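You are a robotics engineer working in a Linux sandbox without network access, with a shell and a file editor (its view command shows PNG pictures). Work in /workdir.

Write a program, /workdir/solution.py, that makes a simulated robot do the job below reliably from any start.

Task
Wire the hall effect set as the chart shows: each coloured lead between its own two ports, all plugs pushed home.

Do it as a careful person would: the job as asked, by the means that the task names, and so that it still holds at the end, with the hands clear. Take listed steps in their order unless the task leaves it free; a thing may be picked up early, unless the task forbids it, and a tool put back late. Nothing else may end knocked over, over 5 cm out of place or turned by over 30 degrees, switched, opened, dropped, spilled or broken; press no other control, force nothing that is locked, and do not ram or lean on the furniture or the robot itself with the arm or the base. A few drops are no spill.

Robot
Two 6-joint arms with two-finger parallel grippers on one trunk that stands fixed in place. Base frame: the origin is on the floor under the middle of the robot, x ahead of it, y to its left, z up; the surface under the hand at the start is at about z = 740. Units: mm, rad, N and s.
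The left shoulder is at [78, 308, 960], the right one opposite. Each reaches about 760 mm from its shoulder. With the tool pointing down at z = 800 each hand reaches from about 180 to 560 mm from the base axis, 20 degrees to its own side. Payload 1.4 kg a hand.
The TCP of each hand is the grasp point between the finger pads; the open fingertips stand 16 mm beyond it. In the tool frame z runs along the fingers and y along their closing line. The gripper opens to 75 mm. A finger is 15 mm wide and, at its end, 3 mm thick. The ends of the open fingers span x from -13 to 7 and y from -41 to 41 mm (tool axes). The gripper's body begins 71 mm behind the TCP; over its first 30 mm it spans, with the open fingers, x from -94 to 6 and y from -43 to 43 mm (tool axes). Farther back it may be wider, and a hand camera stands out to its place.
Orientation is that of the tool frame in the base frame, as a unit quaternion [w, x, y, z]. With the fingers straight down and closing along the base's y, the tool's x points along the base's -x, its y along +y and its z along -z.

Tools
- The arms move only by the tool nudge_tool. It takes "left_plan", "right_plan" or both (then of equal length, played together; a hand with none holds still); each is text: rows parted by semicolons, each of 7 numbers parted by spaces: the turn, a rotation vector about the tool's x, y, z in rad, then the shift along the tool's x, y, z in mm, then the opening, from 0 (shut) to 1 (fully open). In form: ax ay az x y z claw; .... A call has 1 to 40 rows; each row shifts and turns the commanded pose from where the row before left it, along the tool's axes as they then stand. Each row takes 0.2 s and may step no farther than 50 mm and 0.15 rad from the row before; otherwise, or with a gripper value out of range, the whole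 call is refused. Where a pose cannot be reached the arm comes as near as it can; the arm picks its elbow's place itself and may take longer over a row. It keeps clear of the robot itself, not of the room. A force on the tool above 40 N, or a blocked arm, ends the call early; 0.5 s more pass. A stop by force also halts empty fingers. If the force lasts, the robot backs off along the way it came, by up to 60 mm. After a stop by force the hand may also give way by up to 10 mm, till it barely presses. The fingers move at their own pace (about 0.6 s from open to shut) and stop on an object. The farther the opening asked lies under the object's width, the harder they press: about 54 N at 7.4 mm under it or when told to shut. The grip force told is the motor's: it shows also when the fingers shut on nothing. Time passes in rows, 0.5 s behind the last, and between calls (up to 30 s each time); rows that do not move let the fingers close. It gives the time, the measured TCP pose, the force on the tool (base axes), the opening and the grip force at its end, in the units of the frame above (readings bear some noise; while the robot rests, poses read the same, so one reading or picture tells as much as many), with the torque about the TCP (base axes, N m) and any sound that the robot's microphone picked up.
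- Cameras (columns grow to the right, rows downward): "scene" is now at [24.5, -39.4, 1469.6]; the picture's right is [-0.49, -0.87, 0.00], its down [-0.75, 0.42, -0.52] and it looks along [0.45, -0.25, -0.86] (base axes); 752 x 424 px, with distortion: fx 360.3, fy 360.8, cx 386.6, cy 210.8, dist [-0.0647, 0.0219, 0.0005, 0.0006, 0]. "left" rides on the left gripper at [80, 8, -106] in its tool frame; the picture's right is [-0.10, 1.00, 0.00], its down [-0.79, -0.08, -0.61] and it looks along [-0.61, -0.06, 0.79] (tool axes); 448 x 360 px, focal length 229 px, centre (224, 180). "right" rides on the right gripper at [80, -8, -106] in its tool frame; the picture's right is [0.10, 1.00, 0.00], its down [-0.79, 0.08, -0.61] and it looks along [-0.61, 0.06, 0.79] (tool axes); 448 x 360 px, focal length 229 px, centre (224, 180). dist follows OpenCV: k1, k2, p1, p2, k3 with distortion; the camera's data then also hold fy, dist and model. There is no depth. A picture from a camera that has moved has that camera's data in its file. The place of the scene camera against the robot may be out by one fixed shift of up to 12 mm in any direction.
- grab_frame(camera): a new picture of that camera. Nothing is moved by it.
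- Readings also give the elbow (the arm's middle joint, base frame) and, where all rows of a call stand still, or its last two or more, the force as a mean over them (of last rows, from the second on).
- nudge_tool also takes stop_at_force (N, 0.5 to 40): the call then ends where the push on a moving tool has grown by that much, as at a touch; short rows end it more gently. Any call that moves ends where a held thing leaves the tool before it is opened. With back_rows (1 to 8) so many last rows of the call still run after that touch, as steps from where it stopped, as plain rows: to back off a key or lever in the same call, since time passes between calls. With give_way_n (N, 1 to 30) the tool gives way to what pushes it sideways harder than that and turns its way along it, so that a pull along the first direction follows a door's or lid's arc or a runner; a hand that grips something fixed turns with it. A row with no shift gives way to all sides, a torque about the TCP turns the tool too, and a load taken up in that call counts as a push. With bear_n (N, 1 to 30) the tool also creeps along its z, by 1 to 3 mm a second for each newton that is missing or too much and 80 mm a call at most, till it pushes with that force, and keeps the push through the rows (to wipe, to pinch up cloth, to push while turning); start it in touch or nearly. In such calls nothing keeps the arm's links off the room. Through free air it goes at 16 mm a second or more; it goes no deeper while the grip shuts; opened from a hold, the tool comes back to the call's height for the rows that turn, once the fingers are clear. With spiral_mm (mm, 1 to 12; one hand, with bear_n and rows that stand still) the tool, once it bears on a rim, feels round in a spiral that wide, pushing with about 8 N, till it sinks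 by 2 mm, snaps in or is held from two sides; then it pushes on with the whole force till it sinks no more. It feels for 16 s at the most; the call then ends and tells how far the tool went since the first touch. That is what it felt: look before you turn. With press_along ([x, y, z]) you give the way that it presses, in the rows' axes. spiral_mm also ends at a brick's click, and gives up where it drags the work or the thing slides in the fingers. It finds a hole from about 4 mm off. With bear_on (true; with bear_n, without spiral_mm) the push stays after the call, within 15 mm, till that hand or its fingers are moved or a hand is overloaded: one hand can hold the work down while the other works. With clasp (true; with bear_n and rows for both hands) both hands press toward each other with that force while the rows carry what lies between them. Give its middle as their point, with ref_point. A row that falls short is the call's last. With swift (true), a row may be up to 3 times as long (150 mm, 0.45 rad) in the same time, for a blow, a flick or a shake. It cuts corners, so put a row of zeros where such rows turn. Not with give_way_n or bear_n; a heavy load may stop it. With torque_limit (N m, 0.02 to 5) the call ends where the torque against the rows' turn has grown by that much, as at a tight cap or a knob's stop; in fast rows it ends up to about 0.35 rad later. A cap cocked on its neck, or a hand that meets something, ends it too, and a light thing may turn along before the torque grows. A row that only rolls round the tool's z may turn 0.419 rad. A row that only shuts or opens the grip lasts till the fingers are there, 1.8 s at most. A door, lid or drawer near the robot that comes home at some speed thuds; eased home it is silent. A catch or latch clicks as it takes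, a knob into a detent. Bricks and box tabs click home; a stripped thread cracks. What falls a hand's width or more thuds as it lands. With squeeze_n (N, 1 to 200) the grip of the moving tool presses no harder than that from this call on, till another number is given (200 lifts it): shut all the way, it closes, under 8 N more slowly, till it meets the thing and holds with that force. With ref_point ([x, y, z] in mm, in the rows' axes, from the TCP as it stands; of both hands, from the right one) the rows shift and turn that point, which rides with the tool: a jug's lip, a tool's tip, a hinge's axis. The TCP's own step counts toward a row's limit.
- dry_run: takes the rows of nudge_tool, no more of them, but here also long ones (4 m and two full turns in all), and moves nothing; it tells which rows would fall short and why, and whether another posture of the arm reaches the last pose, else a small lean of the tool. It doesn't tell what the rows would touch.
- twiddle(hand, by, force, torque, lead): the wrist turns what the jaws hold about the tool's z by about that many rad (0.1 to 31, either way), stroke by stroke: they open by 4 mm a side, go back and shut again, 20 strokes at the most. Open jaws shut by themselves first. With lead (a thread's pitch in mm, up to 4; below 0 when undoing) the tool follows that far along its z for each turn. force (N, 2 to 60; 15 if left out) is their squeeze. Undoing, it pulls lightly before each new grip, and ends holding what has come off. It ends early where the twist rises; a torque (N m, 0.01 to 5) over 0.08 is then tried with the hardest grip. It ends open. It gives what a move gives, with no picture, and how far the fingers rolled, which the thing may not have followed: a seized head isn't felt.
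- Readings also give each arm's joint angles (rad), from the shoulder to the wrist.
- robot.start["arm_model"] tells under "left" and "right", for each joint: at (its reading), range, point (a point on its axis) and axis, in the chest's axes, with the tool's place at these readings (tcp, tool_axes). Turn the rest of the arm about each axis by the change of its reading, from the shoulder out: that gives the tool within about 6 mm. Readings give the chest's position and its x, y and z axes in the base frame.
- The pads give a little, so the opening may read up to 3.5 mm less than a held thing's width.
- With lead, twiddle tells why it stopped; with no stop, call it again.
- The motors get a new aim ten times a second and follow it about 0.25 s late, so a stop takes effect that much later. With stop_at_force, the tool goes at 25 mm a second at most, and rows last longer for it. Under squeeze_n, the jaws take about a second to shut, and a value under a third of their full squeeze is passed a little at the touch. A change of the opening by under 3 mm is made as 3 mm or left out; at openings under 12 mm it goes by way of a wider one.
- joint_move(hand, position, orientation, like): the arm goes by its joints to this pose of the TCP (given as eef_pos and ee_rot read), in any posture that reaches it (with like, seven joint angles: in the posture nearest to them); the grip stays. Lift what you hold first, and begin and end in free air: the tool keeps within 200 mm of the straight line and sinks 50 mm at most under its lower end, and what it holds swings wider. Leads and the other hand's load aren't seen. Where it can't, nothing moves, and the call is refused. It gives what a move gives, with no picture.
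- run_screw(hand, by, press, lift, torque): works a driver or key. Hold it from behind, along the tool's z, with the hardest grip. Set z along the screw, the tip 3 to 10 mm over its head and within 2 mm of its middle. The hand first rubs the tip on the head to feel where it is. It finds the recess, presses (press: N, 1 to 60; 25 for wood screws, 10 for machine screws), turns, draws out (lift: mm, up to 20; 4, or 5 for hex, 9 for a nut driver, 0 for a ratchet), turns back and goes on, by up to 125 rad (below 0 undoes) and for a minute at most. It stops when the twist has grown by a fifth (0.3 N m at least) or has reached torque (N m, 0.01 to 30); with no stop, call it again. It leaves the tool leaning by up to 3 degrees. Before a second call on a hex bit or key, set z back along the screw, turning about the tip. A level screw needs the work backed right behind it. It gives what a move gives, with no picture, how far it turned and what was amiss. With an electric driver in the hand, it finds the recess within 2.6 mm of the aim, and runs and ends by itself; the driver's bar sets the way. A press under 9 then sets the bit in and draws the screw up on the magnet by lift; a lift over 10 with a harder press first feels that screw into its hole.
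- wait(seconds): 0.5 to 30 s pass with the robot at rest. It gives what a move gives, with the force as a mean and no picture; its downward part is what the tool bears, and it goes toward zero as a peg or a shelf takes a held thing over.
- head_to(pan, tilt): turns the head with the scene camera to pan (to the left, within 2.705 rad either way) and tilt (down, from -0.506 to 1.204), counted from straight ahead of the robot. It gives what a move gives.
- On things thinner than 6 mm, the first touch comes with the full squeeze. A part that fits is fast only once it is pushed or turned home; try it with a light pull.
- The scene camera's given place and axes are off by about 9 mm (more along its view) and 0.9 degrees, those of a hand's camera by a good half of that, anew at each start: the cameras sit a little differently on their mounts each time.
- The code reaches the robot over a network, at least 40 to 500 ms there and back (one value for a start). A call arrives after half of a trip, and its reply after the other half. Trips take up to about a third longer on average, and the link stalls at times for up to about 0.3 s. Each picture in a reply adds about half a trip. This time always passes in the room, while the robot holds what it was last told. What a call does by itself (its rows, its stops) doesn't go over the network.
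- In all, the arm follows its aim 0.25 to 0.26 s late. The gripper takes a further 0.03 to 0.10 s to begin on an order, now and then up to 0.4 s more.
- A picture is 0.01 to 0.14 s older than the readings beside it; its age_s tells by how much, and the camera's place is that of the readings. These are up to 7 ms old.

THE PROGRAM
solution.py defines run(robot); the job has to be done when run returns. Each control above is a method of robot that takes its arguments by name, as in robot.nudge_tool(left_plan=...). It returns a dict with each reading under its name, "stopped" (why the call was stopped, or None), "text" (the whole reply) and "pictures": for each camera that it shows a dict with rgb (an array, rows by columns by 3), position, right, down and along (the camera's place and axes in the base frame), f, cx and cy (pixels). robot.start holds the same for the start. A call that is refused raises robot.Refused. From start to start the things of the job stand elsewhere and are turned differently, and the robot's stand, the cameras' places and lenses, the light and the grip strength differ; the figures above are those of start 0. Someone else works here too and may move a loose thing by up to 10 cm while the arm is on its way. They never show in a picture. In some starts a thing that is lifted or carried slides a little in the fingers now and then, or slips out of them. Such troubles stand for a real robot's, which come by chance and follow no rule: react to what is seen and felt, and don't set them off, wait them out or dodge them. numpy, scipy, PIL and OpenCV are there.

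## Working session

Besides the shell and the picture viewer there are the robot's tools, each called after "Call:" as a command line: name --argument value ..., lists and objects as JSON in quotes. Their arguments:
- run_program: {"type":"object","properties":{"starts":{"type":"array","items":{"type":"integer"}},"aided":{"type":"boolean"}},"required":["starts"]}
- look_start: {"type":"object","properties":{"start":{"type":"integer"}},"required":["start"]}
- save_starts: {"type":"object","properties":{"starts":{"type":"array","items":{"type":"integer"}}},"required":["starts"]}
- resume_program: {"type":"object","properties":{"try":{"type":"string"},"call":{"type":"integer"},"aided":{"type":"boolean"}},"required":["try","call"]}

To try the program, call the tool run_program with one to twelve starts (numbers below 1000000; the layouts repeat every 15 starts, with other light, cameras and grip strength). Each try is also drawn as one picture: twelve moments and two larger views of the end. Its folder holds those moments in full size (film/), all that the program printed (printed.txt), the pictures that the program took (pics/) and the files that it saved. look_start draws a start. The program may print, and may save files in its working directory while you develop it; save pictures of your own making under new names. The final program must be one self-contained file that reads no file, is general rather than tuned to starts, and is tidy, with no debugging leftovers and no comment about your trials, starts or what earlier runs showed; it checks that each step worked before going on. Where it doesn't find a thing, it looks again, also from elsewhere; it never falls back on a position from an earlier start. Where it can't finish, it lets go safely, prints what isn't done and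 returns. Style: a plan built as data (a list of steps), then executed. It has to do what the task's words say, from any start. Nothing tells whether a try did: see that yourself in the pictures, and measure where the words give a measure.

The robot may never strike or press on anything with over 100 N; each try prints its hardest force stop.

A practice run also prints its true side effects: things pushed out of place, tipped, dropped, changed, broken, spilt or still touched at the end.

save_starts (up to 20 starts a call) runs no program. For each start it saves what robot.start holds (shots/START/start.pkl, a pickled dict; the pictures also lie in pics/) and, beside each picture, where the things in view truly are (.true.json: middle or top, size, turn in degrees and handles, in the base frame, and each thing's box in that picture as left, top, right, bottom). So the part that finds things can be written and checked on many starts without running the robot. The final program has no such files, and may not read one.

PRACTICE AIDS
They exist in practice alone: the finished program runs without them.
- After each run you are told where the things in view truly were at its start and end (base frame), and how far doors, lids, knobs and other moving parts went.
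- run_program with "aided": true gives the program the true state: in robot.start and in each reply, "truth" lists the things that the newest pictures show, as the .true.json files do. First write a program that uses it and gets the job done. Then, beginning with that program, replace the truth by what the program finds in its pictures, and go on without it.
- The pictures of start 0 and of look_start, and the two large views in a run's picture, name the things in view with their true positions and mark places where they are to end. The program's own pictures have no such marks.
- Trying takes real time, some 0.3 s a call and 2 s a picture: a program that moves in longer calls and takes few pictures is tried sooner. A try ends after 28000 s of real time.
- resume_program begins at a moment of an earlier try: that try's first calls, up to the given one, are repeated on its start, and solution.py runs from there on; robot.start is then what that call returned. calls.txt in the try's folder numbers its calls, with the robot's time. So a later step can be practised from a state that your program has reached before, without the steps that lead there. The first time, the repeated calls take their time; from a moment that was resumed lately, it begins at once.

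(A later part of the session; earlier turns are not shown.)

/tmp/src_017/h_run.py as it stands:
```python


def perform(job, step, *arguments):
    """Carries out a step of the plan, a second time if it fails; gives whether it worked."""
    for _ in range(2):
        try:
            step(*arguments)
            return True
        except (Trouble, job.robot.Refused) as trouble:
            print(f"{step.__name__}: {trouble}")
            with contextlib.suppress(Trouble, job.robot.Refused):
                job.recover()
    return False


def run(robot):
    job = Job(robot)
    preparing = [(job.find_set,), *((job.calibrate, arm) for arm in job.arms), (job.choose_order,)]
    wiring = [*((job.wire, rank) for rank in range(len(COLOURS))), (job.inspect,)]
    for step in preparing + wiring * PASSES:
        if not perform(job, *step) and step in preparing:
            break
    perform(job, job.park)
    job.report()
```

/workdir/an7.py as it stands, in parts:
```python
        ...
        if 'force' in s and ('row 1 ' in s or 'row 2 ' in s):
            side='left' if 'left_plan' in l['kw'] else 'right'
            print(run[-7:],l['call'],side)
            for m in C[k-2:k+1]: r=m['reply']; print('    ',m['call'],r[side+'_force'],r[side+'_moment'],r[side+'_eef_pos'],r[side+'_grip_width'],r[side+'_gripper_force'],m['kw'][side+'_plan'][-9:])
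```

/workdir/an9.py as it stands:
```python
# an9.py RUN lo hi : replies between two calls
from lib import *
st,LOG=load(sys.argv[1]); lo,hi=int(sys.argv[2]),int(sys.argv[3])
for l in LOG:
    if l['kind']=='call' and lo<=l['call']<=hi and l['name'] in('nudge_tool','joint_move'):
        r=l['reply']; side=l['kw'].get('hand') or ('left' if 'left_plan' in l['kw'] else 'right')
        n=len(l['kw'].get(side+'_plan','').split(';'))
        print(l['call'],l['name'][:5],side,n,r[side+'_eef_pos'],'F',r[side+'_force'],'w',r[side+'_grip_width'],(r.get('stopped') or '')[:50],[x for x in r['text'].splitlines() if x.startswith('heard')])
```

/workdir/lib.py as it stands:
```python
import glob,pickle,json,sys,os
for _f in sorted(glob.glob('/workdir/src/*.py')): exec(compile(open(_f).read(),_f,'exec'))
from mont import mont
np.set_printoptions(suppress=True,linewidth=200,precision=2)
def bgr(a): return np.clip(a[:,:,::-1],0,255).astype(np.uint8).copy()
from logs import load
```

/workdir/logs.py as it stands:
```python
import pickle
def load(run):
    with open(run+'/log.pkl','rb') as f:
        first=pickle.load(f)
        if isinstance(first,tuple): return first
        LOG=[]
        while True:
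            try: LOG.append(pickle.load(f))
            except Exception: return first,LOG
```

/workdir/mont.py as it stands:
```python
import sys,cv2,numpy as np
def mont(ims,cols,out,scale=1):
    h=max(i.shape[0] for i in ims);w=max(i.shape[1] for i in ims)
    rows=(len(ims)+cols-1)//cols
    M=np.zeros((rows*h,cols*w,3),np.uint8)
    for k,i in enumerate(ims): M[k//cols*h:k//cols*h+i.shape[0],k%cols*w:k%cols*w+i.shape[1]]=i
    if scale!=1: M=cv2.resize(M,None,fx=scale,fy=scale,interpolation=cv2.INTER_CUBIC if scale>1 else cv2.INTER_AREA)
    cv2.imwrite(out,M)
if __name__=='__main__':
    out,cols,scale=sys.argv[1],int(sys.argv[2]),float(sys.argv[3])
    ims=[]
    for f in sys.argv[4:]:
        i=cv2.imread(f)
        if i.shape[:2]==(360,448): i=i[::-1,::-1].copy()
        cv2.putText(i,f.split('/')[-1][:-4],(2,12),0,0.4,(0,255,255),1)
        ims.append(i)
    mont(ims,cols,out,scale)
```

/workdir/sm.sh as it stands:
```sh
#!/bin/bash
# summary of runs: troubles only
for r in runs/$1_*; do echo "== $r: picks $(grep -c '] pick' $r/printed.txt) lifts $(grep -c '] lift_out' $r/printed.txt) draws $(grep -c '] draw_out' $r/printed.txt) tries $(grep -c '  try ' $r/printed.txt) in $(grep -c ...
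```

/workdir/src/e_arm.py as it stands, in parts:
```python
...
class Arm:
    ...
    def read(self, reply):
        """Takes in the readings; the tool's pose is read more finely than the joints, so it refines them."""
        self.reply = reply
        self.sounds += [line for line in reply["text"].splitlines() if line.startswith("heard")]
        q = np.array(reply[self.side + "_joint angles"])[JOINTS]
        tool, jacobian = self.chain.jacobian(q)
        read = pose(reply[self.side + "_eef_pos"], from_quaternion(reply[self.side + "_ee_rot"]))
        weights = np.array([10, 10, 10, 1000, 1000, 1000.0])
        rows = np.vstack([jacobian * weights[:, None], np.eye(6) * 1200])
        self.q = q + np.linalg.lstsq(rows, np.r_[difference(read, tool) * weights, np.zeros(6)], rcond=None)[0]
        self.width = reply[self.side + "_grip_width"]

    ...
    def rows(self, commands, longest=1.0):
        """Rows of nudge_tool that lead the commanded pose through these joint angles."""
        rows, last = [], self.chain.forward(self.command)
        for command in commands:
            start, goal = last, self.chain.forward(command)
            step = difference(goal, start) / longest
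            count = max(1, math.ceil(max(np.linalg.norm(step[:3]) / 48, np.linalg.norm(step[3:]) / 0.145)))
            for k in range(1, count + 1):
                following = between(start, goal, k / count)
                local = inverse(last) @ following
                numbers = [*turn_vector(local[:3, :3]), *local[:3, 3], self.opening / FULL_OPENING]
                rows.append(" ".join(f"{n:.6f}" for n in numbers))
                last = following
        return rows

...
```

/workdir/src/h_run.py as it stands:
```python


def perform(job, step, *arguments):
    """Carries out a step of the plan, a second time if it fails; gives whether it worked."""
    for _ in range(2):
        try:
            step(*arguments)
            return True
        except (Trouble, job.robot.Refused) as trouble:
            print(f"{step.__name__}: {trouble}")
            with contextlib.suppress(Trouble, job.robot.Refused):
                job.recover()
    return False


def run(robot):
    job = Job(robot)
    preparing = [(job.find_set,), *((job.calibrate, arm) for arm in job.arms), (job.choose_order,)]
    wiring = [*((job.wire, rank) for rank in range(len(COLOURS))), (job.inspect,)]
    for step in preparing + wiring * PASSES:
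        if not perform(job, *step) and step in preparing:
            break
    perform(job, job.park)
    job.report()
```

```bash
cd /workdir; ./sm.sh 017 26 | cut -c1-150
```

```text
== runs/017_start12: picks 21 lifts 3 draws 2 tries 23 in 15
black lead: the plug did not go into port OUT- as it was held
blue lead: the blue plug at -171, 37, turned 42 lies too close to another cord
blue lead: the blue plug at -170, 38, turned 42 lies too close to another cord
blue lead: the blue plug at -113, -117, turned -25 lies too close to another cord
blue lead: the blue plug at -113, -118, turned -26 lies too close to another cord
    home 14:12.9 17:15.5 20:16.3 22:14.6 24:15.9 26:16.0 UNSEATED
    home 14:16.1 17:16.3 20:16.4 22:16.5 24:16.0 26:17.8 UNSEATED
    home 14:16.7 17:15.4 20:16.9 22:17.1 24:16.8 26:16.9 UNSEATED
yellow lead: the plug did not go into port HI as it was held
red lead: the hand is held back by 51 mm
FILLED 12 time 968 calls 572
== runs/017_start13: picks 18 lifts 5 draws 4 tries 19 in 12
white lead: the white plug at -186, -199, turned -87 lies too close to another cord
yellow lead: the plug did not go into port HI as it was held
FILLED 12 time 888 calls 496
== runs/017_start14: picks 15 lifts 5 draws 2 tries 13 in 12
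yellow lead: the fingers closed to 1.0 mm on the yellow cord at -132, -116, turned -40
FILLED 12 time 659 calls 399
== runs/017_start15: picks 23 lifts 5 draws 4 tries 20 in 19
blue lead: the blue plug at -107, 201, turned 1 lies too close to another cord
    159 stopped in row 2 (left hand): the force on the tool passed its limit at 40 N (the readings are from 
    302 stopped in row 7 (right hand): the force on the tool passed its limit at 40 N (the readings are from
    home 14:19.8 17:20.1 20:20.1 22:19.9 24:20.2 26:20.1 UNSEATED
    321 stopped in row 8 (right hand): the force on the tool passed its limit at 40 N (the readings are from
    home 14:19.5 17:19.5 20:20.1 22:20.1 24:20.4 26:20.5 UNSEATED
    340 stopped in row 8 (right hand): the force on the tool passed its limit at 40 N (the readings are from
    home 14:21.0 17:21.1 20:21.1 22:21.5 24:21.3 26:21.3 UNSEATED
    home 14:20.8 17:21.1 20:21.9 22:21.8 24:21.8 26:21.9 UNSEATED
    378 stopped in row 8 (right hand): the force on the tool passed its limit at 40 N (the readings are from
    home 14:20.5 17:20.9 20:20.7 22:20.9 24:21.0 26:20.8 UNSEATED
    397 stopped in row 8 (right hand): the force on the tool passed its limit at 40 N (the readings are from
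    home 14:21.0 17:21.5 20:21.9 22:21.9 24:21.9 26:21.8 UNSEATED
    416 stopped in row 8 (right hand): the force on the tool passed its limit at 40 N (the readings are from
    home 14:19.8 17:20.0 20:20.0 22:20.1 24:20.2 26:19.9 UNSEATED
    423 stopped in row 1 (right hand): the force on the tool passed its limit at 40 N (the readings are from
white lead: the plug did not go into port PROBE as it was held
white lead: the hand is held back by 91 mm
white lead: the white plug at -127, -328, turned 90 is not there
white lead: the fingers closed to 0.7 mm on the white cord at -170, -359, turned -5
yellow lead: the yellow plug at -121, -88, turned 17 lies too close to another cord
FILLED 12 time 1043 calls 650
== runs/017_start16: picks 92 lifts 18 draws 26 tries 13 in 11
white lead: the hand is held back by 43 mm
white lead: the hand is held back by 15 mm
white lead: the white plug at -136, -90, turned 70 lies too close to another cord
white lead: the white plug at -137, -89, turned 67 lies too close to another cord
white lead: the white plug at -74, -119, turned 13 is not there
white lead: the white plug at 60, -371, turned 179 is not there
white lead: the cord has left the fingers
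white lead: the hand is held back by 57 mm
black lead: the black plug at -154, -152, turned 84 is not there
black lead: the black plug at -154, -152, turned 83 is not there
black lead: the hand is held back by 40 mm
black lead: the hand is held back by 35 mm
black lead: the fingers closed to 0.8 mm on the black cord at -118, 158, turned 22
black lead: the black plug at -154, -153, turned 84 is not there
black lead: the hand is held back by 34 mm
black lead: the fingers closed to 0.0 mm on the black cord at -140, 43, turned 138
black lead: the hand is held back by 38 mm
black lead: the black plug at -163, 90, turned -94 is not there
black lead: the fingers closed to 0.8 mm on the black cord at -101, 167, turned 22
black lead: the hand is held back by 39 mm
black lead: the fingers closed to 0.0 mm on the black cord at -125, 31, turned 123
black lead: the black plug at -154, -153, turned 84 is not there
Not done: the white lead is not plugged into port PROBE.
Not done: the white lead is not plugged into port FIELD.
Not done: the black lead is not plugged into port OUT-.
FILLED 9 time 2456 calls 1523
== runs/017_start17: picks 14 lifts 4 draws 0 tries 13 in 12
white lead: the white plug at -79, 27, turned 6 lies too close to another cord
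red lead: the red plug at -90, 62, turned 17 lies too close to another cord
FILLED 12 time 650 calls 375
== runs/017_start23: picks 28 lifts 5 draws 4 tries 22 in 13
blue lead: the blue plug at -91, -39, turned 71 lies too close to another cord
blue lead: the blue plug at -90, -39, turned 71 lies too close to another cord
    262 stopped in row 8 (left hand): the force on the tool passed its limit at 42 N (the readings are from 
white lead: left arm: stopped in row 8 (left hand): the force on the tool passed its limit at 42 N (the readings are from after the stop); the command
yellow lead: the yellow plug at -111, 94, turned -26 lies too close to another cord
yellow lead: the yellow plug at -24, 22, turned 1 is not there
yellow lead: the yellow plug at -111, 94, turned -26 lies too close to another cord
yellow lead: the yellow plug at -24, 22, turned 1 is not there
yellow lead: the yellow plug at -119, -41, turned -27 lies too close to another cord
yellow lead: the yellow plug at -120, -112, turned -21 lies too close to another cord
yellow lead: the yellow plug at -120, -113, turned -22 lies too close to another cord
yellow lead: the plug did not go into port HI as it was held
    home 14:11.1 17:11.5 20:12.1 22:12.1 24:12.1 26:12.2 UNSEATED
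FILLED 12 time 938 calls 581
== runs/017_start24: picks 52 lifts 5 draws 5 tries 16 in 12
black lead: the fingers closed to 0.0 mm on the black cord at -135, 15, turned 127
    579 stopped in row 18 (right hand): the force on the tool passed its limit at 40 N (the readings are fro
black lead: right arm: stopped in row 18 (right hand): the force on the tool passed its limit at 40 N (the readings are from after the stop); the comm
black lead: the hand is held back by 64 mm
black lead: the fingers closed to 0.0 mm on the black cord at -80, 170, turned 44
black lead: the fingers closed to 0.0 mm on the black cord at -90, 153, turned 40
black lead: the fingers closed to 0.0 mm on the black cord at -122, 128, turned 42
black lead: the black plug at -344, 350, turned -96 is not there
black lead: the black cord at -120, -7, turned -43 is not there
black lead: the black plug at -26, -24, turned -1 is not there
black lead: the black plug at -21, 207, turned -177 is not there
black lead: the black cord at -340, 410, turned -90 is not there
black lead: the black cord at -138, 41, turned 120 is not there
black lead: the fingers closed to 0.0 mm on the black cord at -136, 14, turned 130
black lead: the fingers closed to 0.3 mm on the black cord at -122, 126, turned 40
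black lead: the black plug at -344, 350, turned -96 is not there
black lead: the black plug at -133, 9, turned -78 is not there
black lead: the fingers closed to 0.0 mm on the black cord at -154, 76, turned -131
black lead: the black plug at -26, -24, turned -1 is not there
black lead: the fingers closed to 0.6 mm on the black cord at -98, 143, turned 37
black lead: the fingers closed to 0.9 mm on the black cord at -153, 104, turned 77
black lead: the black cord at -340, 410, turned -90 is not there
black lead: the black cord at -140, 44, turned 121 is not there
black lead: the black plug at -344, 350, turned -96 is not there
Not done: the black lead is not plugged into port OUT-.
FILLED 11 time 1550 calls 790
== runs/017_start25: picks 13 lifts 5 draws 0 tries 14 in 12
red lead: the red plug at -142, 107, turned -77 lies too close to another cord
FILLED 12 time 689 calls 384
== runs/017_start26: picks 16 lifts 5 draws 2 tries 13 in 12
yellow lead: the yellow plug at -71, -126, turned 3 lies too close to another cord
blue lead: the plug did not go into port 4 as it was held
FILLED 12 time 694 calls 429
```

```bash
cd /workdir && grep -v '^ *$' runs/017_start24/printed.txt | cut -c1-200 | grep -n '' | sed -n '/black/,$p' | grep -v 'is not there' | head -70
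```

```text
40:[500 #273] pick right black plug at -155, -108, turned -14 tilt 0.5 back False cost 1.0
41:[515 #280] lift_out [-94.14 109.59 465.  ]
42:[524 #282] insert 6
43:    try 3 #284 fit 0.52 pitch -1 pin [ 1.   0.1 -1.9] sock 1 roll 0.0 touch [ 2.7 -0.1 -0.4] ([530.0, -132.0, 776.0], -90.0, 90) 3:3.8 11:9.2 IN
44:    home 14:15.6! 17:15.0!
45:[548 #297] pick left black plug at -162, 93, turned 37 tilt 0.5 back False cost 1.4
46:[563 #304] insert 2
47:    try OUT- #306 fit 0.51 pitch 1 pin [ 0.5 -1.5  1.7] sock 1 roll 0.0 touch [-1.5  0.2 -1.2] ([527.0, 90.0, 772.0], -88.0, 88) 3:-1.8 11:-2.3 miss
48:    try OUT- #313 fit 0.47 pitch -2 pin [ 1.4  0.2 -1.5] sock 1 roll 0.0 touch [0.3 1.  1.1] ([528.0, 90.0, 776.0], -90.0, 91) 3:0.1 11:3.3 IN
49:    328 stopped in row 8 (left hand): the force on the tool passed its limit at 40 N (the readings are from 
50:    home 14:9.1 17:10.6 20:10.7 22:9.1 24:9.2 26:10.6 UNSEATED
51:black lead: the hand is held back by 35 mm
52:[613 #331] set_down left black plug at -161, 91, turned 37 tilt 0.5 back False cost 2.2
53:    332 stopped in row 7 (left hand): the held thing left the tool; the commanded pose is now the measured o
54:[622 #337] pick right black plug at -25, -24, turned -5 tilt 0.5 back False cost 1.9
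56:[633 #342] pick left black plug at -25, 204, turned 5 tilt 0.5 back False cost 5.1
58:[644 #348] pick right black cord at -115, 166, turned 30 tilt 0.25 back False cost 10.0 lead 65 plug [-64. 195.]
59:    held risk 0.6 width 1.2
60:[661 #355] draw_out right black cord at -203, 90, turned 0 tilt 0.25 back False cost 10.0 lead 65 plug [-144.   90.]
61:    356 stopped in row 11 (right hand): the force on the tool passed its limit at 40 N (the readings are fro
62:black lead: right arm: stopped in row 11 (right hand): the force on the tool passed its limit at 40 N (the readings are from after the stop); the commanded pose is now the measured one
63:[665 #357] set_down right black cord at -115, 167, turned 30 tilt 0.25 back False cost 10.2 lead 65 plug [-64. 196.]
64:[682 #367] pick left black plug at -169, 72, turned -102 tilt 0.5 back False cost 2.6
66:[696 #373] pick right black cord at -96, 159, turned 31 tilt 0.45 back False cost 10.4 lead 55 plug [-53. 185.]
67:black lead: the fingers closed to 0.3 mm on the black cord at -99, 164, turned 31
68:[716 #384] pick right black cord at -153, 121, turned 55 tilt 0.25 back False cost 11.2 lead 125 plug [-89. 213.]
69:    held risk 0.6 width 1.2
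70:[732 #391] draw_out right black cord at -232, 27, turned 0 tilt 0.25 back False cost 11.2 lead 125 plug [-119.   27.]
71:black lead: the hand is held back by 86 mm
72:[738 #392] set_down right black cord at -154, 121, turned 67 tilt 0.25 back False cost 11.4 lead 125 plug [-110.  225.]
73:[756 #402] pick left black plug at -344, 350, turned -95 tilt 0.5 back False cost 13.0
75:[769 #407] pick right black plug at -25, -24, turned -5 tilt 0.5 back False cost 6.9
77:[780 #413] pick right black cord at -112, 146, turned 21 tilt 0.25 back False cost 11.2 lead 85 plug [-40. 174.]
78:black lead: the fingers closed to 0.6 mm on the black cord at -113, 149, turned 21
79:[801 #424] pick right black cord at -145, 35, turned 140 tilt 0.25 back False cost 13.7 lead 225 plug [-235.  110.]
80:    held risk 0.6 width 1.5
81:[819 #431] draw_out right black cord at -133, 12, turned 0 tilt 0.25 back False cost 13.7 lead 225 plug [-16.  12.]
82:[836 #439] pick right black cord at -59, 158, turned 50 tilt 0.45 back False cost 10.4 lead 55 plug [-27. 195.]
84:[848 #445] pick right black cord at -82, 138, turned 37 tilt 0.45 back False cost 11.0 lead 85 plug [-21. 184.]
85:black lead: the fingers closed to 0.0 mm on the black cord at -93, 152, turned 48
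86:[872 #458] pick right yellow plug at -159, -80, turned -7 tilt 0.5 back False cost 0.9
87:[886 #465] lift_out [-90.75 -81.29 465.  ]
88:[895 #467] insert 5
89:    try 2 #469 fit 0.58 pitch 1 pin [-0.8 -0.1  0.5] sock 0 roll 0.0 touch [ 2.3 -0.   1.5] ([530.0, -88.0, 777.0], -90.0, 89) 3:3.6 11:9.1 IN
90:    home 14:14.8! 17:14.4!
91:[920 #482] pick right yellow plug at -149, -85, turned -35 tilt 0.5 back False cost 1.2
92:[934 #489] insert 9
93:    try HI #491 fit 0.50 pitch 0 pin [-0.3 -0.7 -0.4] sock 0 roll 0.0 touch [ 1.5 -0.8  1.1] ([528.0, -311.0, 777.0], -90.0, 89) 3:3.4 11:9.2 IN
94:    home 14:15.1! 17:14.5!
95:[980 #519] pick right black cord at -109, 116, turned 58 tilt 0.25 back False cost 11.1 lead 115 plug [-55. 204.]
97:[995 #527] pick left black cord at -112, 38, turned -64 tilt 0.45 back False cost 8.8 lead 170 plug [-62. -68.]
98:black lead: the fingers closed to 0.0 mm on the black cord at -129, 29, turned -82
99:[1019 #538] pick right black plug at -137, 99, turned 83 tilt 0.5 back False cost 2.4
101:[1032 #543] pick left black plug at -138, 95, turned -119 tilt 0.5 back False cost 7.7
102:black lead: the fingers closed to 0.0 mm on the black plug at -169, 72, turned -132
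103:[1056 #554] pick right black cord at -141, 51, turned 118 tilt 0.25 back False cost 12.9 lead 195 plug [-197.  154.]
105:[1071 #560] pick right black cord at -131, 15, turned 93 tilt 0.25 back False cost 14.0 lead 235 plug [-137.  132.]
106:black lead: the fingers closed to 0.0 mm on the black cord at -135, 15, turned 127
107:[1096 #571] pick right black cord at -130, 115, turned 48 tilt 0.25 back False cost 16.4 lead 125 plug [-55. 198.]
108:    held risk 0.9 width 1.5
109:[1113 #578] draw_out right black cord at -232, 27, turned 0 tilt 0.25 back False cost 16.4 lead 125 plug [-119.   27.]
110:    579 stopped in row 18 (right hand): the force on the tool passed its limit at 40 N (the readings are fro
111:black lead: right arm: stopped in row 18 (right hand): the force on the tool passed its limit at 40 N (the readings are from after the stop); the commanded pose is now the measured one
112:[1118 #580] set_down right black cord at -137, 121, turned 60 tilt 0.25 back False cost 16.6 lead 125 plug [-80. 218.]
113:[1135 #591] pick right black cord at -147, 72, turned 97 tilt 0.25 back False cost 13.4 lead 175 plug [-161.  188.]
114:    held risk 0.6 width 1.5
115:[1151 #598] draw_out right black cord at -187, -9, turned 57 tilt 0.25 back False cost 13.4 lead 175 plug [-124.   89.]
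116:black lead: the hand is held back by 64 mm
117:[1159 #600] set_down right black cord at -157, 71, turned 103 tilt 0.25 back False cost 13.9 lead 175 plug [-182.  185.]
118:[1174 #609] pick right black cord at -66, 158, turned 50 tilt 0.45 back False cost 15.2 lead 55 plug [-34. 196.]
```

```bash
cd /workdir && grep -v '^ *$' runs/017_start16/printed.txt | cut -c1-200 | head -110
```

```text
[50 #46] pick right yellow plug at -76, -185, turned -5 tilt 0.5 back False cost 0.8
[63 #53] insert 9
    try HI #55 fit 0.51 pitch -0 pin [-0.3 -0.1 -0.9] sock 5 roll 0.0 touch [3.7 0.3 0.4] ([479.0, -260.0, 776.0], -91.0, 90) 3:4.7 11:9.1 IN
    home 14:12.2 17:15.2! 20:15.7!
[88 #71] pick right yellow plug at -81, -272, turned -2 tilt 0.5 back False cost 0.7
[100 #78] insert 5
    try 2 #80 fit 0.60 pitch 1 pin [-0.7 -0.7  0.7] sock 6 roll 0.0 touch [0.7 0.2 0.9] ([478.0, -38.0, 776.0], -90.0, 89) 3:2.5 11:8.5 IN
    home 14:10.7 17:14.9! 20:14.6!
[127 #96] pick right green plug at -66, -343, turned -25 tilt 0.5 back False cost 0.8
    102 stopped in row 2 (right hand): the force on the tool passed its limit at 40 N (the readings are from
[140 #105] lift_out [-94.01  86.93 465.  ]
[151 #107] insert 3
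    try SHIELD #109 fit 0.59 pitch -0 pin [-0.1  0.1 -0.3] sock 5 roll 0.0 touch [3.  0.9 1.2]  3:4.3 11:9.9 IN
    home 14:15.3! 17:15.7!
[172 #122] pick left green plug at -144, 66, turned -24 tilt 0.5 back False cost 0.9
[185 #129] insert 0
    try GUARD #131 fit 0.57 pitch -0 pin [-0.5 -1.1 -1.3] sock 2 roll 0.0 touch [ 0.4 -1.7 -1.7]  3:-0.6 11:-1.1 miss
    try GUARD #138 fit 0.56 pitch -0 pin [-0.5 -1.  -1.2] sock 2 roll 0.0 touch [ 1.6  0.4 -0.5]  3:1.0 11:4.3 IN
    home 14:10.0 17:10.7 20:11.1 22:11.2 24:15.2! 20:14.8!
[229 #159] pick right white plug at -103, 31, turned -3 tilt 0.5 back False cost 1.1
[242 #166] insert 8
    try PROBE #168 fit 0.59 pitch -1 pin [ 0.3 -0.1 -1.8] sock 4 roll 0.0 touch [3.6 0.  0.6] ([477.0, -173.0, 776.0], -91.0, 91) 3:6.3 11:7.9 13W:14.3 IN
    181 stopped in row 8 (right hand): the force on the tool passed its limit at 40 N (the readings are from
    185 stopped in row 8 (right hand): the force on the tool passed its limit at 40 N (the readings are from
    home 14:16.4 17:19.7 20:21.7 22:21.6 24:21.6 26:22.0 UNSEATED
white lead: the hand is held back by 45 mm
[280 #188] set_down right white plug at -96, 26, turned -2 tilt 0.5 back False cost 1.5
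    189 stopped in row 8 (right hand): the held thing left the tool; the commanded pose is now the measured 
[288 #195] pick right white plug at -100, 104, turned 49 tilt 0.5 back False cost 0.7
[302 #202] lift_out [ -67.78 -289.2   465.  ]
white lead: the hand is held back by 68 mm
[308 #203] set_down right white plug at -93, 108, turned 49 tilt 0.5 back False cost 0.7
[325 #217] pick right white plug at 61, -374, turned -178 tilt 0.5 back True cost 2.3
white lead: the white plug at 61, -374, turned -178 is not there
[335 #223] pick right white plug at -93, 109, turned 39 tilt 0.5 back False cost 5.8
white lead: the white plug at -86, 113, turned 38 cannot be taken as it lies
[345 #229] pick right white cord at -132, 65, turned 55 tilt 0.25 back False cost 6.7 lead 60 plug [-101.  109.]
    held risk 0.6 width 1.8
[358 #236] draw_out right white cord at -178, -225, turned 0 tilt 0.25 back False cost 6.7 lead 60 plug [-124. -225.]
[370 #244] pick right white plug at -120, -187, turned 81 tilt 0.5 back False cost 5.9
white lead: the white plug at -116, -177, turned 77 lies too close to another cord
[381 #250] pick right white plug at 61, -374, turned -178 tilt 0.5 back True cost 7.3
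white lead: the white plug at 61, -374, turned -178 is not there
[390 #256] pick right white plug at -47, -135, turned 40 tilt 0.5 back False cost 0.9
    262 stopped in row 1 (right hand): the force on the tool passed its limit at 40 N (the readings are from
white lead: the fingers closed to 0.0 mm on the white plug at -61, -89, turned 63
[409 #269] pick right white plug at -130, -135, turned 31 tilt 0.5 back False cost 0.8
[420 #276] lift_out [ -68.13 -289.15  465.  ]
white lead: the hand is held back by 78 mm
[426 #277] set_down right white plug at -120, -138, turned 27 tilt 0.5 back False cost 0.9
[439 #286] pick right white plug at -24, -130, turned 0 tilt 0.5 back False cost 0.8
white lead: the white plug at -24, -130, turned 0 is not there
[448 #292] pick right white cord at -169, -155, turned 52 tilt 0.25 back False cost 6.7 lead 60 plug [-135. -113.]
    held risk 0.6 width 1.2
[460 #299] draw_out right white cord at -178, 15, turned 0 tilt 0.25 back False cost 6.7 lead 60 plug [-124.   15.]
[473 #307] pick left white plug at -109, 13, turned -31 tilt 0.5 back False cost 5.8
[487 #314] lift_out [-75.41  39.57 465.  ]
white lead: the hand is held back by 61 mm
[491 #315] set_down left white plug at -104, 20, turned -33 tilt 0.5 back False cost 5.9
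[504 #325] pick right white plug at -158, -125, turned -169 tilt 0.5 back True cost 4.6
white lead: the white plug at -158, -125, turned -169 is not there
[513 #331] pick right white plug at -58, -116, turned 2 tilt 0.5 back False cost 1.1
white lead: the white plug at -58, -116, turned 2 is not there
[523 #337] pick left blue plug at -111, 399, turned 14 tilt 0.5 back False cost 0.8
    343 stopped in row 2 (left hand): the force on the tool passed its limit at 40 N (the readings are from 
[536 #346] lift_out [-74.68  55.21 465.  ]
[546 #348] insert 7
    try 4 #350 fit 0.57 pitch -0 pin [-2.4 -1.   0.1] sock 4 roll 0.55 touch [-1.1 -4.6  1.9] ([477.0, -132.0, 777.0], -90.0, 89) 3:-1.4 11:-0.6 13W:-2.3 miss
    try 4 #359 fit 0.58 pitch 0 pin [-0.9 -0.8  0. ] sock 3 roll 0.55 touch [1.8 0.8 1.5] ([478.0, -127.0, 777.0], -90.0, 89) 3:4.0 11:10.1 IN
    home 14:11.3 17:11.6 20:15.4! 20:18.0!
[592 #376] pick right blue plug at -129, 57, turned 38 tilt 0.5 back False cost 1.3
    held risk 4.4 width 9.6
[605 #383] insert 10
    try LO #385 fit 0.54 pitch -0 pin [-1.5 -0.4 -1.5] sock 1 roll 0.0 touch [ 3.9  0.  -0.1] ([479.0, -305.0, 776.0], 89.0, 90) 3:6.7 11:11.6 IN
    home 14:16.8! 17:17.0!
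[627 #400] pick left red plug at -124, 268, turned 15 tilt 0.5 back False cost 1.0
[639 #407] lift_out [-75.9   39.52 465.  ]
[648 #409] insert 1
    try OUT+ #411 fit 0.56 pitch -0 pin [-0.9 -0.1 -0.1] sock 2 roll 0.0 touch [3.  0.4 1.4] ([480.0, 185.0, 776.0], -90.0, 90) 3:3.9 11:8.6 IN
    home 14:14.6! 17:14.6!
[669 #424] pick left red plug at -153, 94, turned -45 tilt 0.5 back False cost 0.7
[682 #431] insert 4
    try 1 #433 fit 0.61 pitch 0 pin [-0.9 -0.7  0.1] sock 2 roll 0.0 touch [ 3.1 -0.5  1.4] ([480.0, 7.0, 776.0], -89.0, 90) 3:3.6 11:8.8 IN
    home 14:10.7 17:10.8 20:15.0! 20:15.1!
[714 #451] pick right black plug at -147, -32, turned -3 tilt 0.5 back False cost 3.0
black lead: the black plug at -139, -28, turned -2 lies too close to another cord
[722 #457] pick right black plug at -147, -32, turned -3 tilt 0.5 back False cost 7.9
black lead: the black plug at -139, -28, turned -2 lies too close to another cord
[731 #463] pick left black cord at -207, -29, turned -5 tilt 0.25 back False cost 7.1 lead 60 plug [-153.  -33.]
    held risk 0.6 width 1.6
[744 #470] draw_out left black cord at -179, 45, turned 0 tilt 0.25 back False cost 7.1 lead 60 plug [-125.   45.]
[755 #478] pick right black plug at -119, 49, turned 3 tilt 0.5 back False cost 1.0
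[768 #485] lift_out [-79.9  174.44 465.  ]
[778 #487] insert 6
    try 3 #489 fit 0.49 pitch -2 pin [ 0.6  0.1 -1.6] sock 0 roll 0.0 touch [ 2.6 -0.  -0.5] ([478.0, -82.0, 776.0], -91.0, 89) 3:4.6 11:9.8 IN
    home 14:12.2 17:15.8! 20:15.6!
[804 #504] pick left black plug at -110, 133, turned 24 tilt 0.5 back False cost 1.2
[816 #511] insert 2
    try OUT- #513 fit 0.54 pitch -0 pin [-0.1 -0.1 -0.4] sock 0 roll 0.0 touch [ 0.8  0.2 -0.3] ([478.0, 140.0, 775.0], 90.0, 90) 3:0.3 11:7.5 IN
    home 14:11.0 17:10.8 20:11.1 22:11.2 24:11.3 26:11.1 UNSEATED
black lead: the hand is held back by 35 mm
[851 #531] set_down left black plug at -103, 134, turned 24 tilt 0.5 back False cost 1.7
    532 stopped in row 8 (left hand): the held thing left the tool; the commanded pose is now the measured o
[861 #540] pick right black cord at -145, 53, turned 131 tilt 0.25 back False cost 7.6 lead 60 plug [-180.   94.]
black lead: the fingers closed to 0.6 mm on the black cord at -145, 53, turned 131
[890 #560] pick right black cord at -129, 172, turned 37 tilt 0.25 back False cost 10.4 lead 75 plug [-75. 212.]
    held risk 0.6 width 1.2
[904 #567] draw_out right black cord at -192, 165, turned 0 tilt 0.25 back False cost 10.4 lead 75 plug [-125.  165.]
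black lead: the hand is held back by 35 mm
[906 #568] set_down right black cord at -122, 162, turned 37 tilt 0.25 back False cost 10.5 lead 75 plug [-68. 202.]
```

```bash
cd /workdir && cat > an9.py <<'E'
# an9.py RUN lo hi [colour] : replies between two calls
from lib import *
st,LOG=load('runs/'+sys.argv[1].replace('_','_start')); lo,hi=int(sys.argv[2]),int(sys.argv[3]); colour=sys.argv[4] if len(sys.argv)>4 else ''
for l in LOG:
    if l['kind']=='call' and lo<=l['call']<=hi and l['name'] in('nudge_tool',):
        r=l['reply']; side=l['kw'].get('hand') or ('left' if 'left_plan' in l['kw'] else 'right')
        n=len(l['kw'].get(side+'_plan','').split(';'))
        T=[t for t in r.get('truth') or [] if t['name']==colour+' plug']
        t=min(T,key=lambda t:np.linalg.norm(np.array(t['centre'])-r[side+'_eef_pos'])) if T else None
        print(l['call'],side[0],n,r[side+'_eef_pos'],'F',r[side+'_force'],'M',r[side+'_moment'],'w',r[side+'_grip_width'],r[side+'_gripper_force'],t and (t['centre'],t['yaw'],t.get('tilt')),(r.get('stopped') or '')[11:50],*[x for x in r['text'].splitlines() if x.startswith('heard')])
E
python3 an9.py 017_16 513 534 black; python3 an9.py 017_16 168 190 white; python3 an9.py 017_24 313 333 black
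```

```text
514 l 5 [455.4, 143.9, 780.9] F [-7.5, 2.9, 0.5] M [0.02, -0.15, 0.11] w 9.6 57.1 ([468.0, 139.0, 775.0], 90.0, 90) 
515 l 4 [465.9, 144.6, 781.6] F [-10.3, 2.7, 1.9] M [0.04, -0.17, 0.12] w 9.6 57.0 ([478.0, 140.0, 775.0], 90.0, 90) 
516 l 2 [466.8, 144.7, 781.8] F [-10.0, 1.5, 2.4] M [0.03, -0.15, 0.11] w 9.6 57.4 ([479.0, 140.0, 775.0], 90.0, 90) 
517 l 3 [476.7, 144.5, 782.1] F [-14.8, 1.9, -0.9] M [0.06, 0.25, 0.09] w 9.6 57.2 ([487.0, 140.0, 776.0], 90.0, 91) 
518 l 11 [477.5, 145.4, 782.6] F [-0.2, -0.7, 1.3] M [0.08, -0.09, 0.01] w 9.6 57.0 ([490.0, 140.0, 776.0], 90.0, 90) row 11 (left hand): the arm was blocked
520 l 14 [478.2, 145.4, 782.7] F [0.1, -0.9, 0.9] M [0.11, -0.04, -0.02] w 9.6 56.7 ([490.0, 140.0, 776.0], 89.0, 90) row 14 (left hand): the arm was blocked
522 l 15 [478.8, 145.4, 782.4] F [0.2, -0.9, 0.2] M [0.05, -0.1, -0.04] w 9.6 56.9 ([490.0, 140.0, 776.0], 89.0, 91) row 15 (left hand): the arm was blocked
524 l 15 [478.2, 144.9, 781.6] F [-0.8, 1.2, 0.9] M [0.1, 0.08, -0.07] w 9.6 56.6 ([490.0, 140.0, 775.0], 89.0, 92) row 12 (left hand): the arm was blocked
526 l 15 [478.6, 144.8, 781.8] F [-2.0, 1.0, -1.5] M [0.19, 0.14, -0.1] w 9.6 56.9 ([490.0, 140.0, 775.0], 89.0, 92) row 10 (left hand): the arm was blocked
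528 l 16 [478.9, 144.9, 782.2] F [-1.6, -0.1, -0.9] M [0.12, 0.08, 0.04] w 9.6 57.0 ([490.0, 140.0, 775.0], 90.0, 91) row 10 (left hand): the arm was blocked
530 l 3 [476.8, 144.6, 781.2] F [-0.1, -1.2, 0.3] M [0.01, -0.02, 0.04] w 9.6 57.1 ([490.0, 140.0, 775.0], 90.0, 91) 
531 l 6 [472.2, 142.9, 781.1] F [20.8, -3.9, -15.3] M [0.07, 0.39, -0.29] w 9.6 57.1 ([490.0, 139.0, 776.0], 92.0, 89) 
532 l 11 [396.6, 76.1, 799.5] F [0.2, 0.7, 0.0] M [-0.04, 0.01, 0.09] w 0.0 43.7 ([490.0, 140.0, 775.0], 90.0, 91) row 8 (left hand): the held thing left 
534 l 2 [396.6, 76.2, 799.5] F [-0.3, -0.3, 0.2] M [-0.02, -0.02, 0.0] w 22.0 0.0 ([490.0, 140.0, 775.0], 90.0, 91) 
169 r 5 [457.2, -166.1, 795.3] F [-6.8, -1.4, 2.0] M [-0.04, 0.13, -0.12] w 9.4 57.5 ([469.0, -171.0, 777.0], -91.0, 91) 
170 r 3 [465.5, -167.5, 794.6] F [-7.9, -1.8, 0.7] M [0.04, -0.15, -0.15] w 9.4 57.5 ([477.0, -173.0, 776.0], -91.0, 91) 
171 r 2 [469.9, -167.7, 794.5] F [-9.3, -1.6, 1.5] M [0.02, -0.07, -0.13] w 9.4 57.0 ([481.0, -172.0, 776.0], -91.0, 91) 
172 r 3 [474.2, -169.3, 796.0] F [-15.9, -2.0, 1.5] M [-0.02, 0.29, -0.07] w 9.4 56.7 ([483.0, -172.0, 776.0], -91.0, 91) 
173 r 12 [478.3, -167.7, 794.8] F [-0.2, 1.3, 0.6] M [-0.08, 0.09, 0.06] w 9.2 56.6 ([488.0, -172.0, 775.0], -90.0, 92) row 12 (right hand): the arm was blocke
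175 r 13 [479.9, -167.4, 794.7] F [-0.4, 1.1, 0.3] M [-0.12, 0.1, 0.03] w 9.2 56.6 ([489.0, -172.0, 775.0], -91.0, 91) row 13 (right hand): the arm was blocke
177 r 14 [483.5, -167.4, 795.2] F [0.6, -0.3, 0.7] M [-0.1, 0.11, -0.02] w 9.2 57.4 ([489.0, -172.0, 776.0], -91.0, 91) row 14 (right hand): the arm was blocke
179 r 15 [486.3, -168.0, 796.1] F [1.4, 1.6, -1.6] M [-0.09, 0.11, 0.01] w 9.2 56.9 ([490.0, -173.0, 776.0], -90.0, 90) row 15 (right hand): the arm was blocke
181 r 15 [486.6, -168.3, 795.8] F [1.2, 2.6, 2.4] M [-0.19, -0.09, 0.01] w 9.2 56.9 ([490.0, -173.0, 776.0], -90.0, 90) row 8 (right hand): the force on the to
183 r 15 [486.0, -168.2, 795.7] F [-2.0, -0.1, -2.1] M [-0.05, 0.02, -0.03] w 9.2 56.5 ([490.0, -173.0, 776.0], -90.0, 91) row 10 (right hand): the arm was blocke
185 r 16 [486.3, -168.5, 795.3] F [1.2, 1.7, 1.9] M [-0.12, 0.07, 0.03] w 9.2 56.8 ([490.0, -173.0, 776.0], -90.0, 91) row 8 (right hand): the force on the to
187 r 3 [484.7, -166.9, 794.5] F [0.5, -0.1, -0.3] M [0.01, -0.04, 0.01] w 9.2 57.4 ([490.0, -173.0, 776.0], -90.0, 91) 
188 r 6 [478.8, -163.1, 798.5] F [25.8, 2.8, -21.8] M [-0.03, 0.03, 0.32] w 9.6 56.8 ([490.0, -172.0, 776.0], -92.0, 89) 
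189 r 11 [404.6, -26.9, 821.5] F [0.1, 0.1, 0.4] M [0.0, 0.02, -0.03] w 0.0 40.5 ([413.0, 50.0, 746.0], -42.0, 90) row 8 (right hand): the held thing left
314 l 5 [508.7, 93.3, 786.7] F [-9.0, 3.4, 1.8] M [-0.03, 0.17, 0.04] w 9.6 52.3 ([522.0, 90.0, 778.0], -90.0, 92) 
315 l 4 [514.6, 93.1, 785.1] F [-9.1, 3.9, 2.2] M [-0.04, -0.15, 0.12] w 9.6 51.6 ([528.0, 90.0, 776.0], -90.0, 91) 
316 l 2 [516.1, 93.9, 785.4] F [-11.3, 3.0, 2.0] M [0.06, 0.05, 0.08] w 9.6 52.1 ([529.0, 90.0, 776.0], -91.0, 91) 
317 l 3 [522.0, 93.5, 786.0] F [-11.0, 0.0, 0.8] M [0.02, 0.35, 0.06] w 9.6 52.1 ([533.0, 90.0, 776.0], -91.0, 91) 
318 l 11 [525.6, 93.4, 785.4] F [-0.3, -1.0, 1.6] M [0.07, -0.08, -0.02] w 9.6 52.0 ([538.0, 90.0, 776.0], -91.0, 91) row 11 (left hand): the arm was blocked
320 l 14 [526.8, 93.4, 785.5] F [-1.9, 0.2, 1.2] M [0.07, 0.0, 0.01] w 9.6 52.1 ([540.0, 90.0, 776.0], -91.0, 91) row 14 (left hand): the arm was blocked
322 l 14 [527.4, 93.7, 785.9] F [-1.5, -0.9, 0.7] M [0.08, -0.04, 0.02] w 9.6 51.9 ([540.0, 90.0, 776.0], -91.0, 91) row 14 (left hand): the arm was blocked
324 l 15 [526.1, 93.3, 785.1] F [-3.7, 3.9, -2.2] M [0.07, -0.17, 0.01] w 9.6 52.1 ([538.0, 90.0, 775.0], -91.0, 91) row 11 (left hand): the arm was blocked
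326 l 15 [525.9, 93.1, 785.2] F [-5.5, 2.7, -1.9] M [0.01, -0.15, 0.02] w 9.6 52.1 ([538.0, 90.0, 775.0], -90.0, 91) row 10 (left hand): the arm was blocked
328 l 15 [527.9, 93.2, 785.6] F [-0.2, -0.7, 1.3] M [0.11, 0.02, 0.01] w 9.6 51.7 ([540.0, 90.0, 776.0], -90.0, 91) row 8 (left hand): the force on the too
330 l 3 [525.9, 92.1, 784.9] F [-0.1, -0.7, 0.2] M [-0.01, -0.04, 0.0] w 9.6 52.4 ([540.0, 90.0, 776.0], -90.0, 91) 
331 l 6 [522.1, 89.4, 785.8] F [19.2, -4.0, -11.9] M [0.04, 0.29, -0.26] w 9.6 52.0 ([539.0, 89.0, 776.0], -89.0, 90) 
332 l 12 [427.7, 14.2, 805.0] F [0.7, 0.8, 0.1] M [-0.03, 0.0, 0.04] w 0.0 39.6 ([539.0, 90.0, 776.0], -90.0, 91) row 7 (left hand): the held thing left 
```

```bash
cd /workdir && wc -l src/*.py dev/*.py
```

```text
    95 src/a_geometry.py
    92 src/b_view.py
   152 src/c_bench.py
   352 src/d_plugs.py
   337 src/e_arm.py
   136 src/f_plan.py
   425 src/g_job.py
    24 src/h_run.py
    25 dev/c1.py
    16 dev/cal.py
    17 dev/fr.py
    25 dev/g1.py
    49 dev/g2.py
    30 dev/g3.py
    93 dev/harness.py
    12 dev/m1.py
    24 dev/util.py
  1904 total
```

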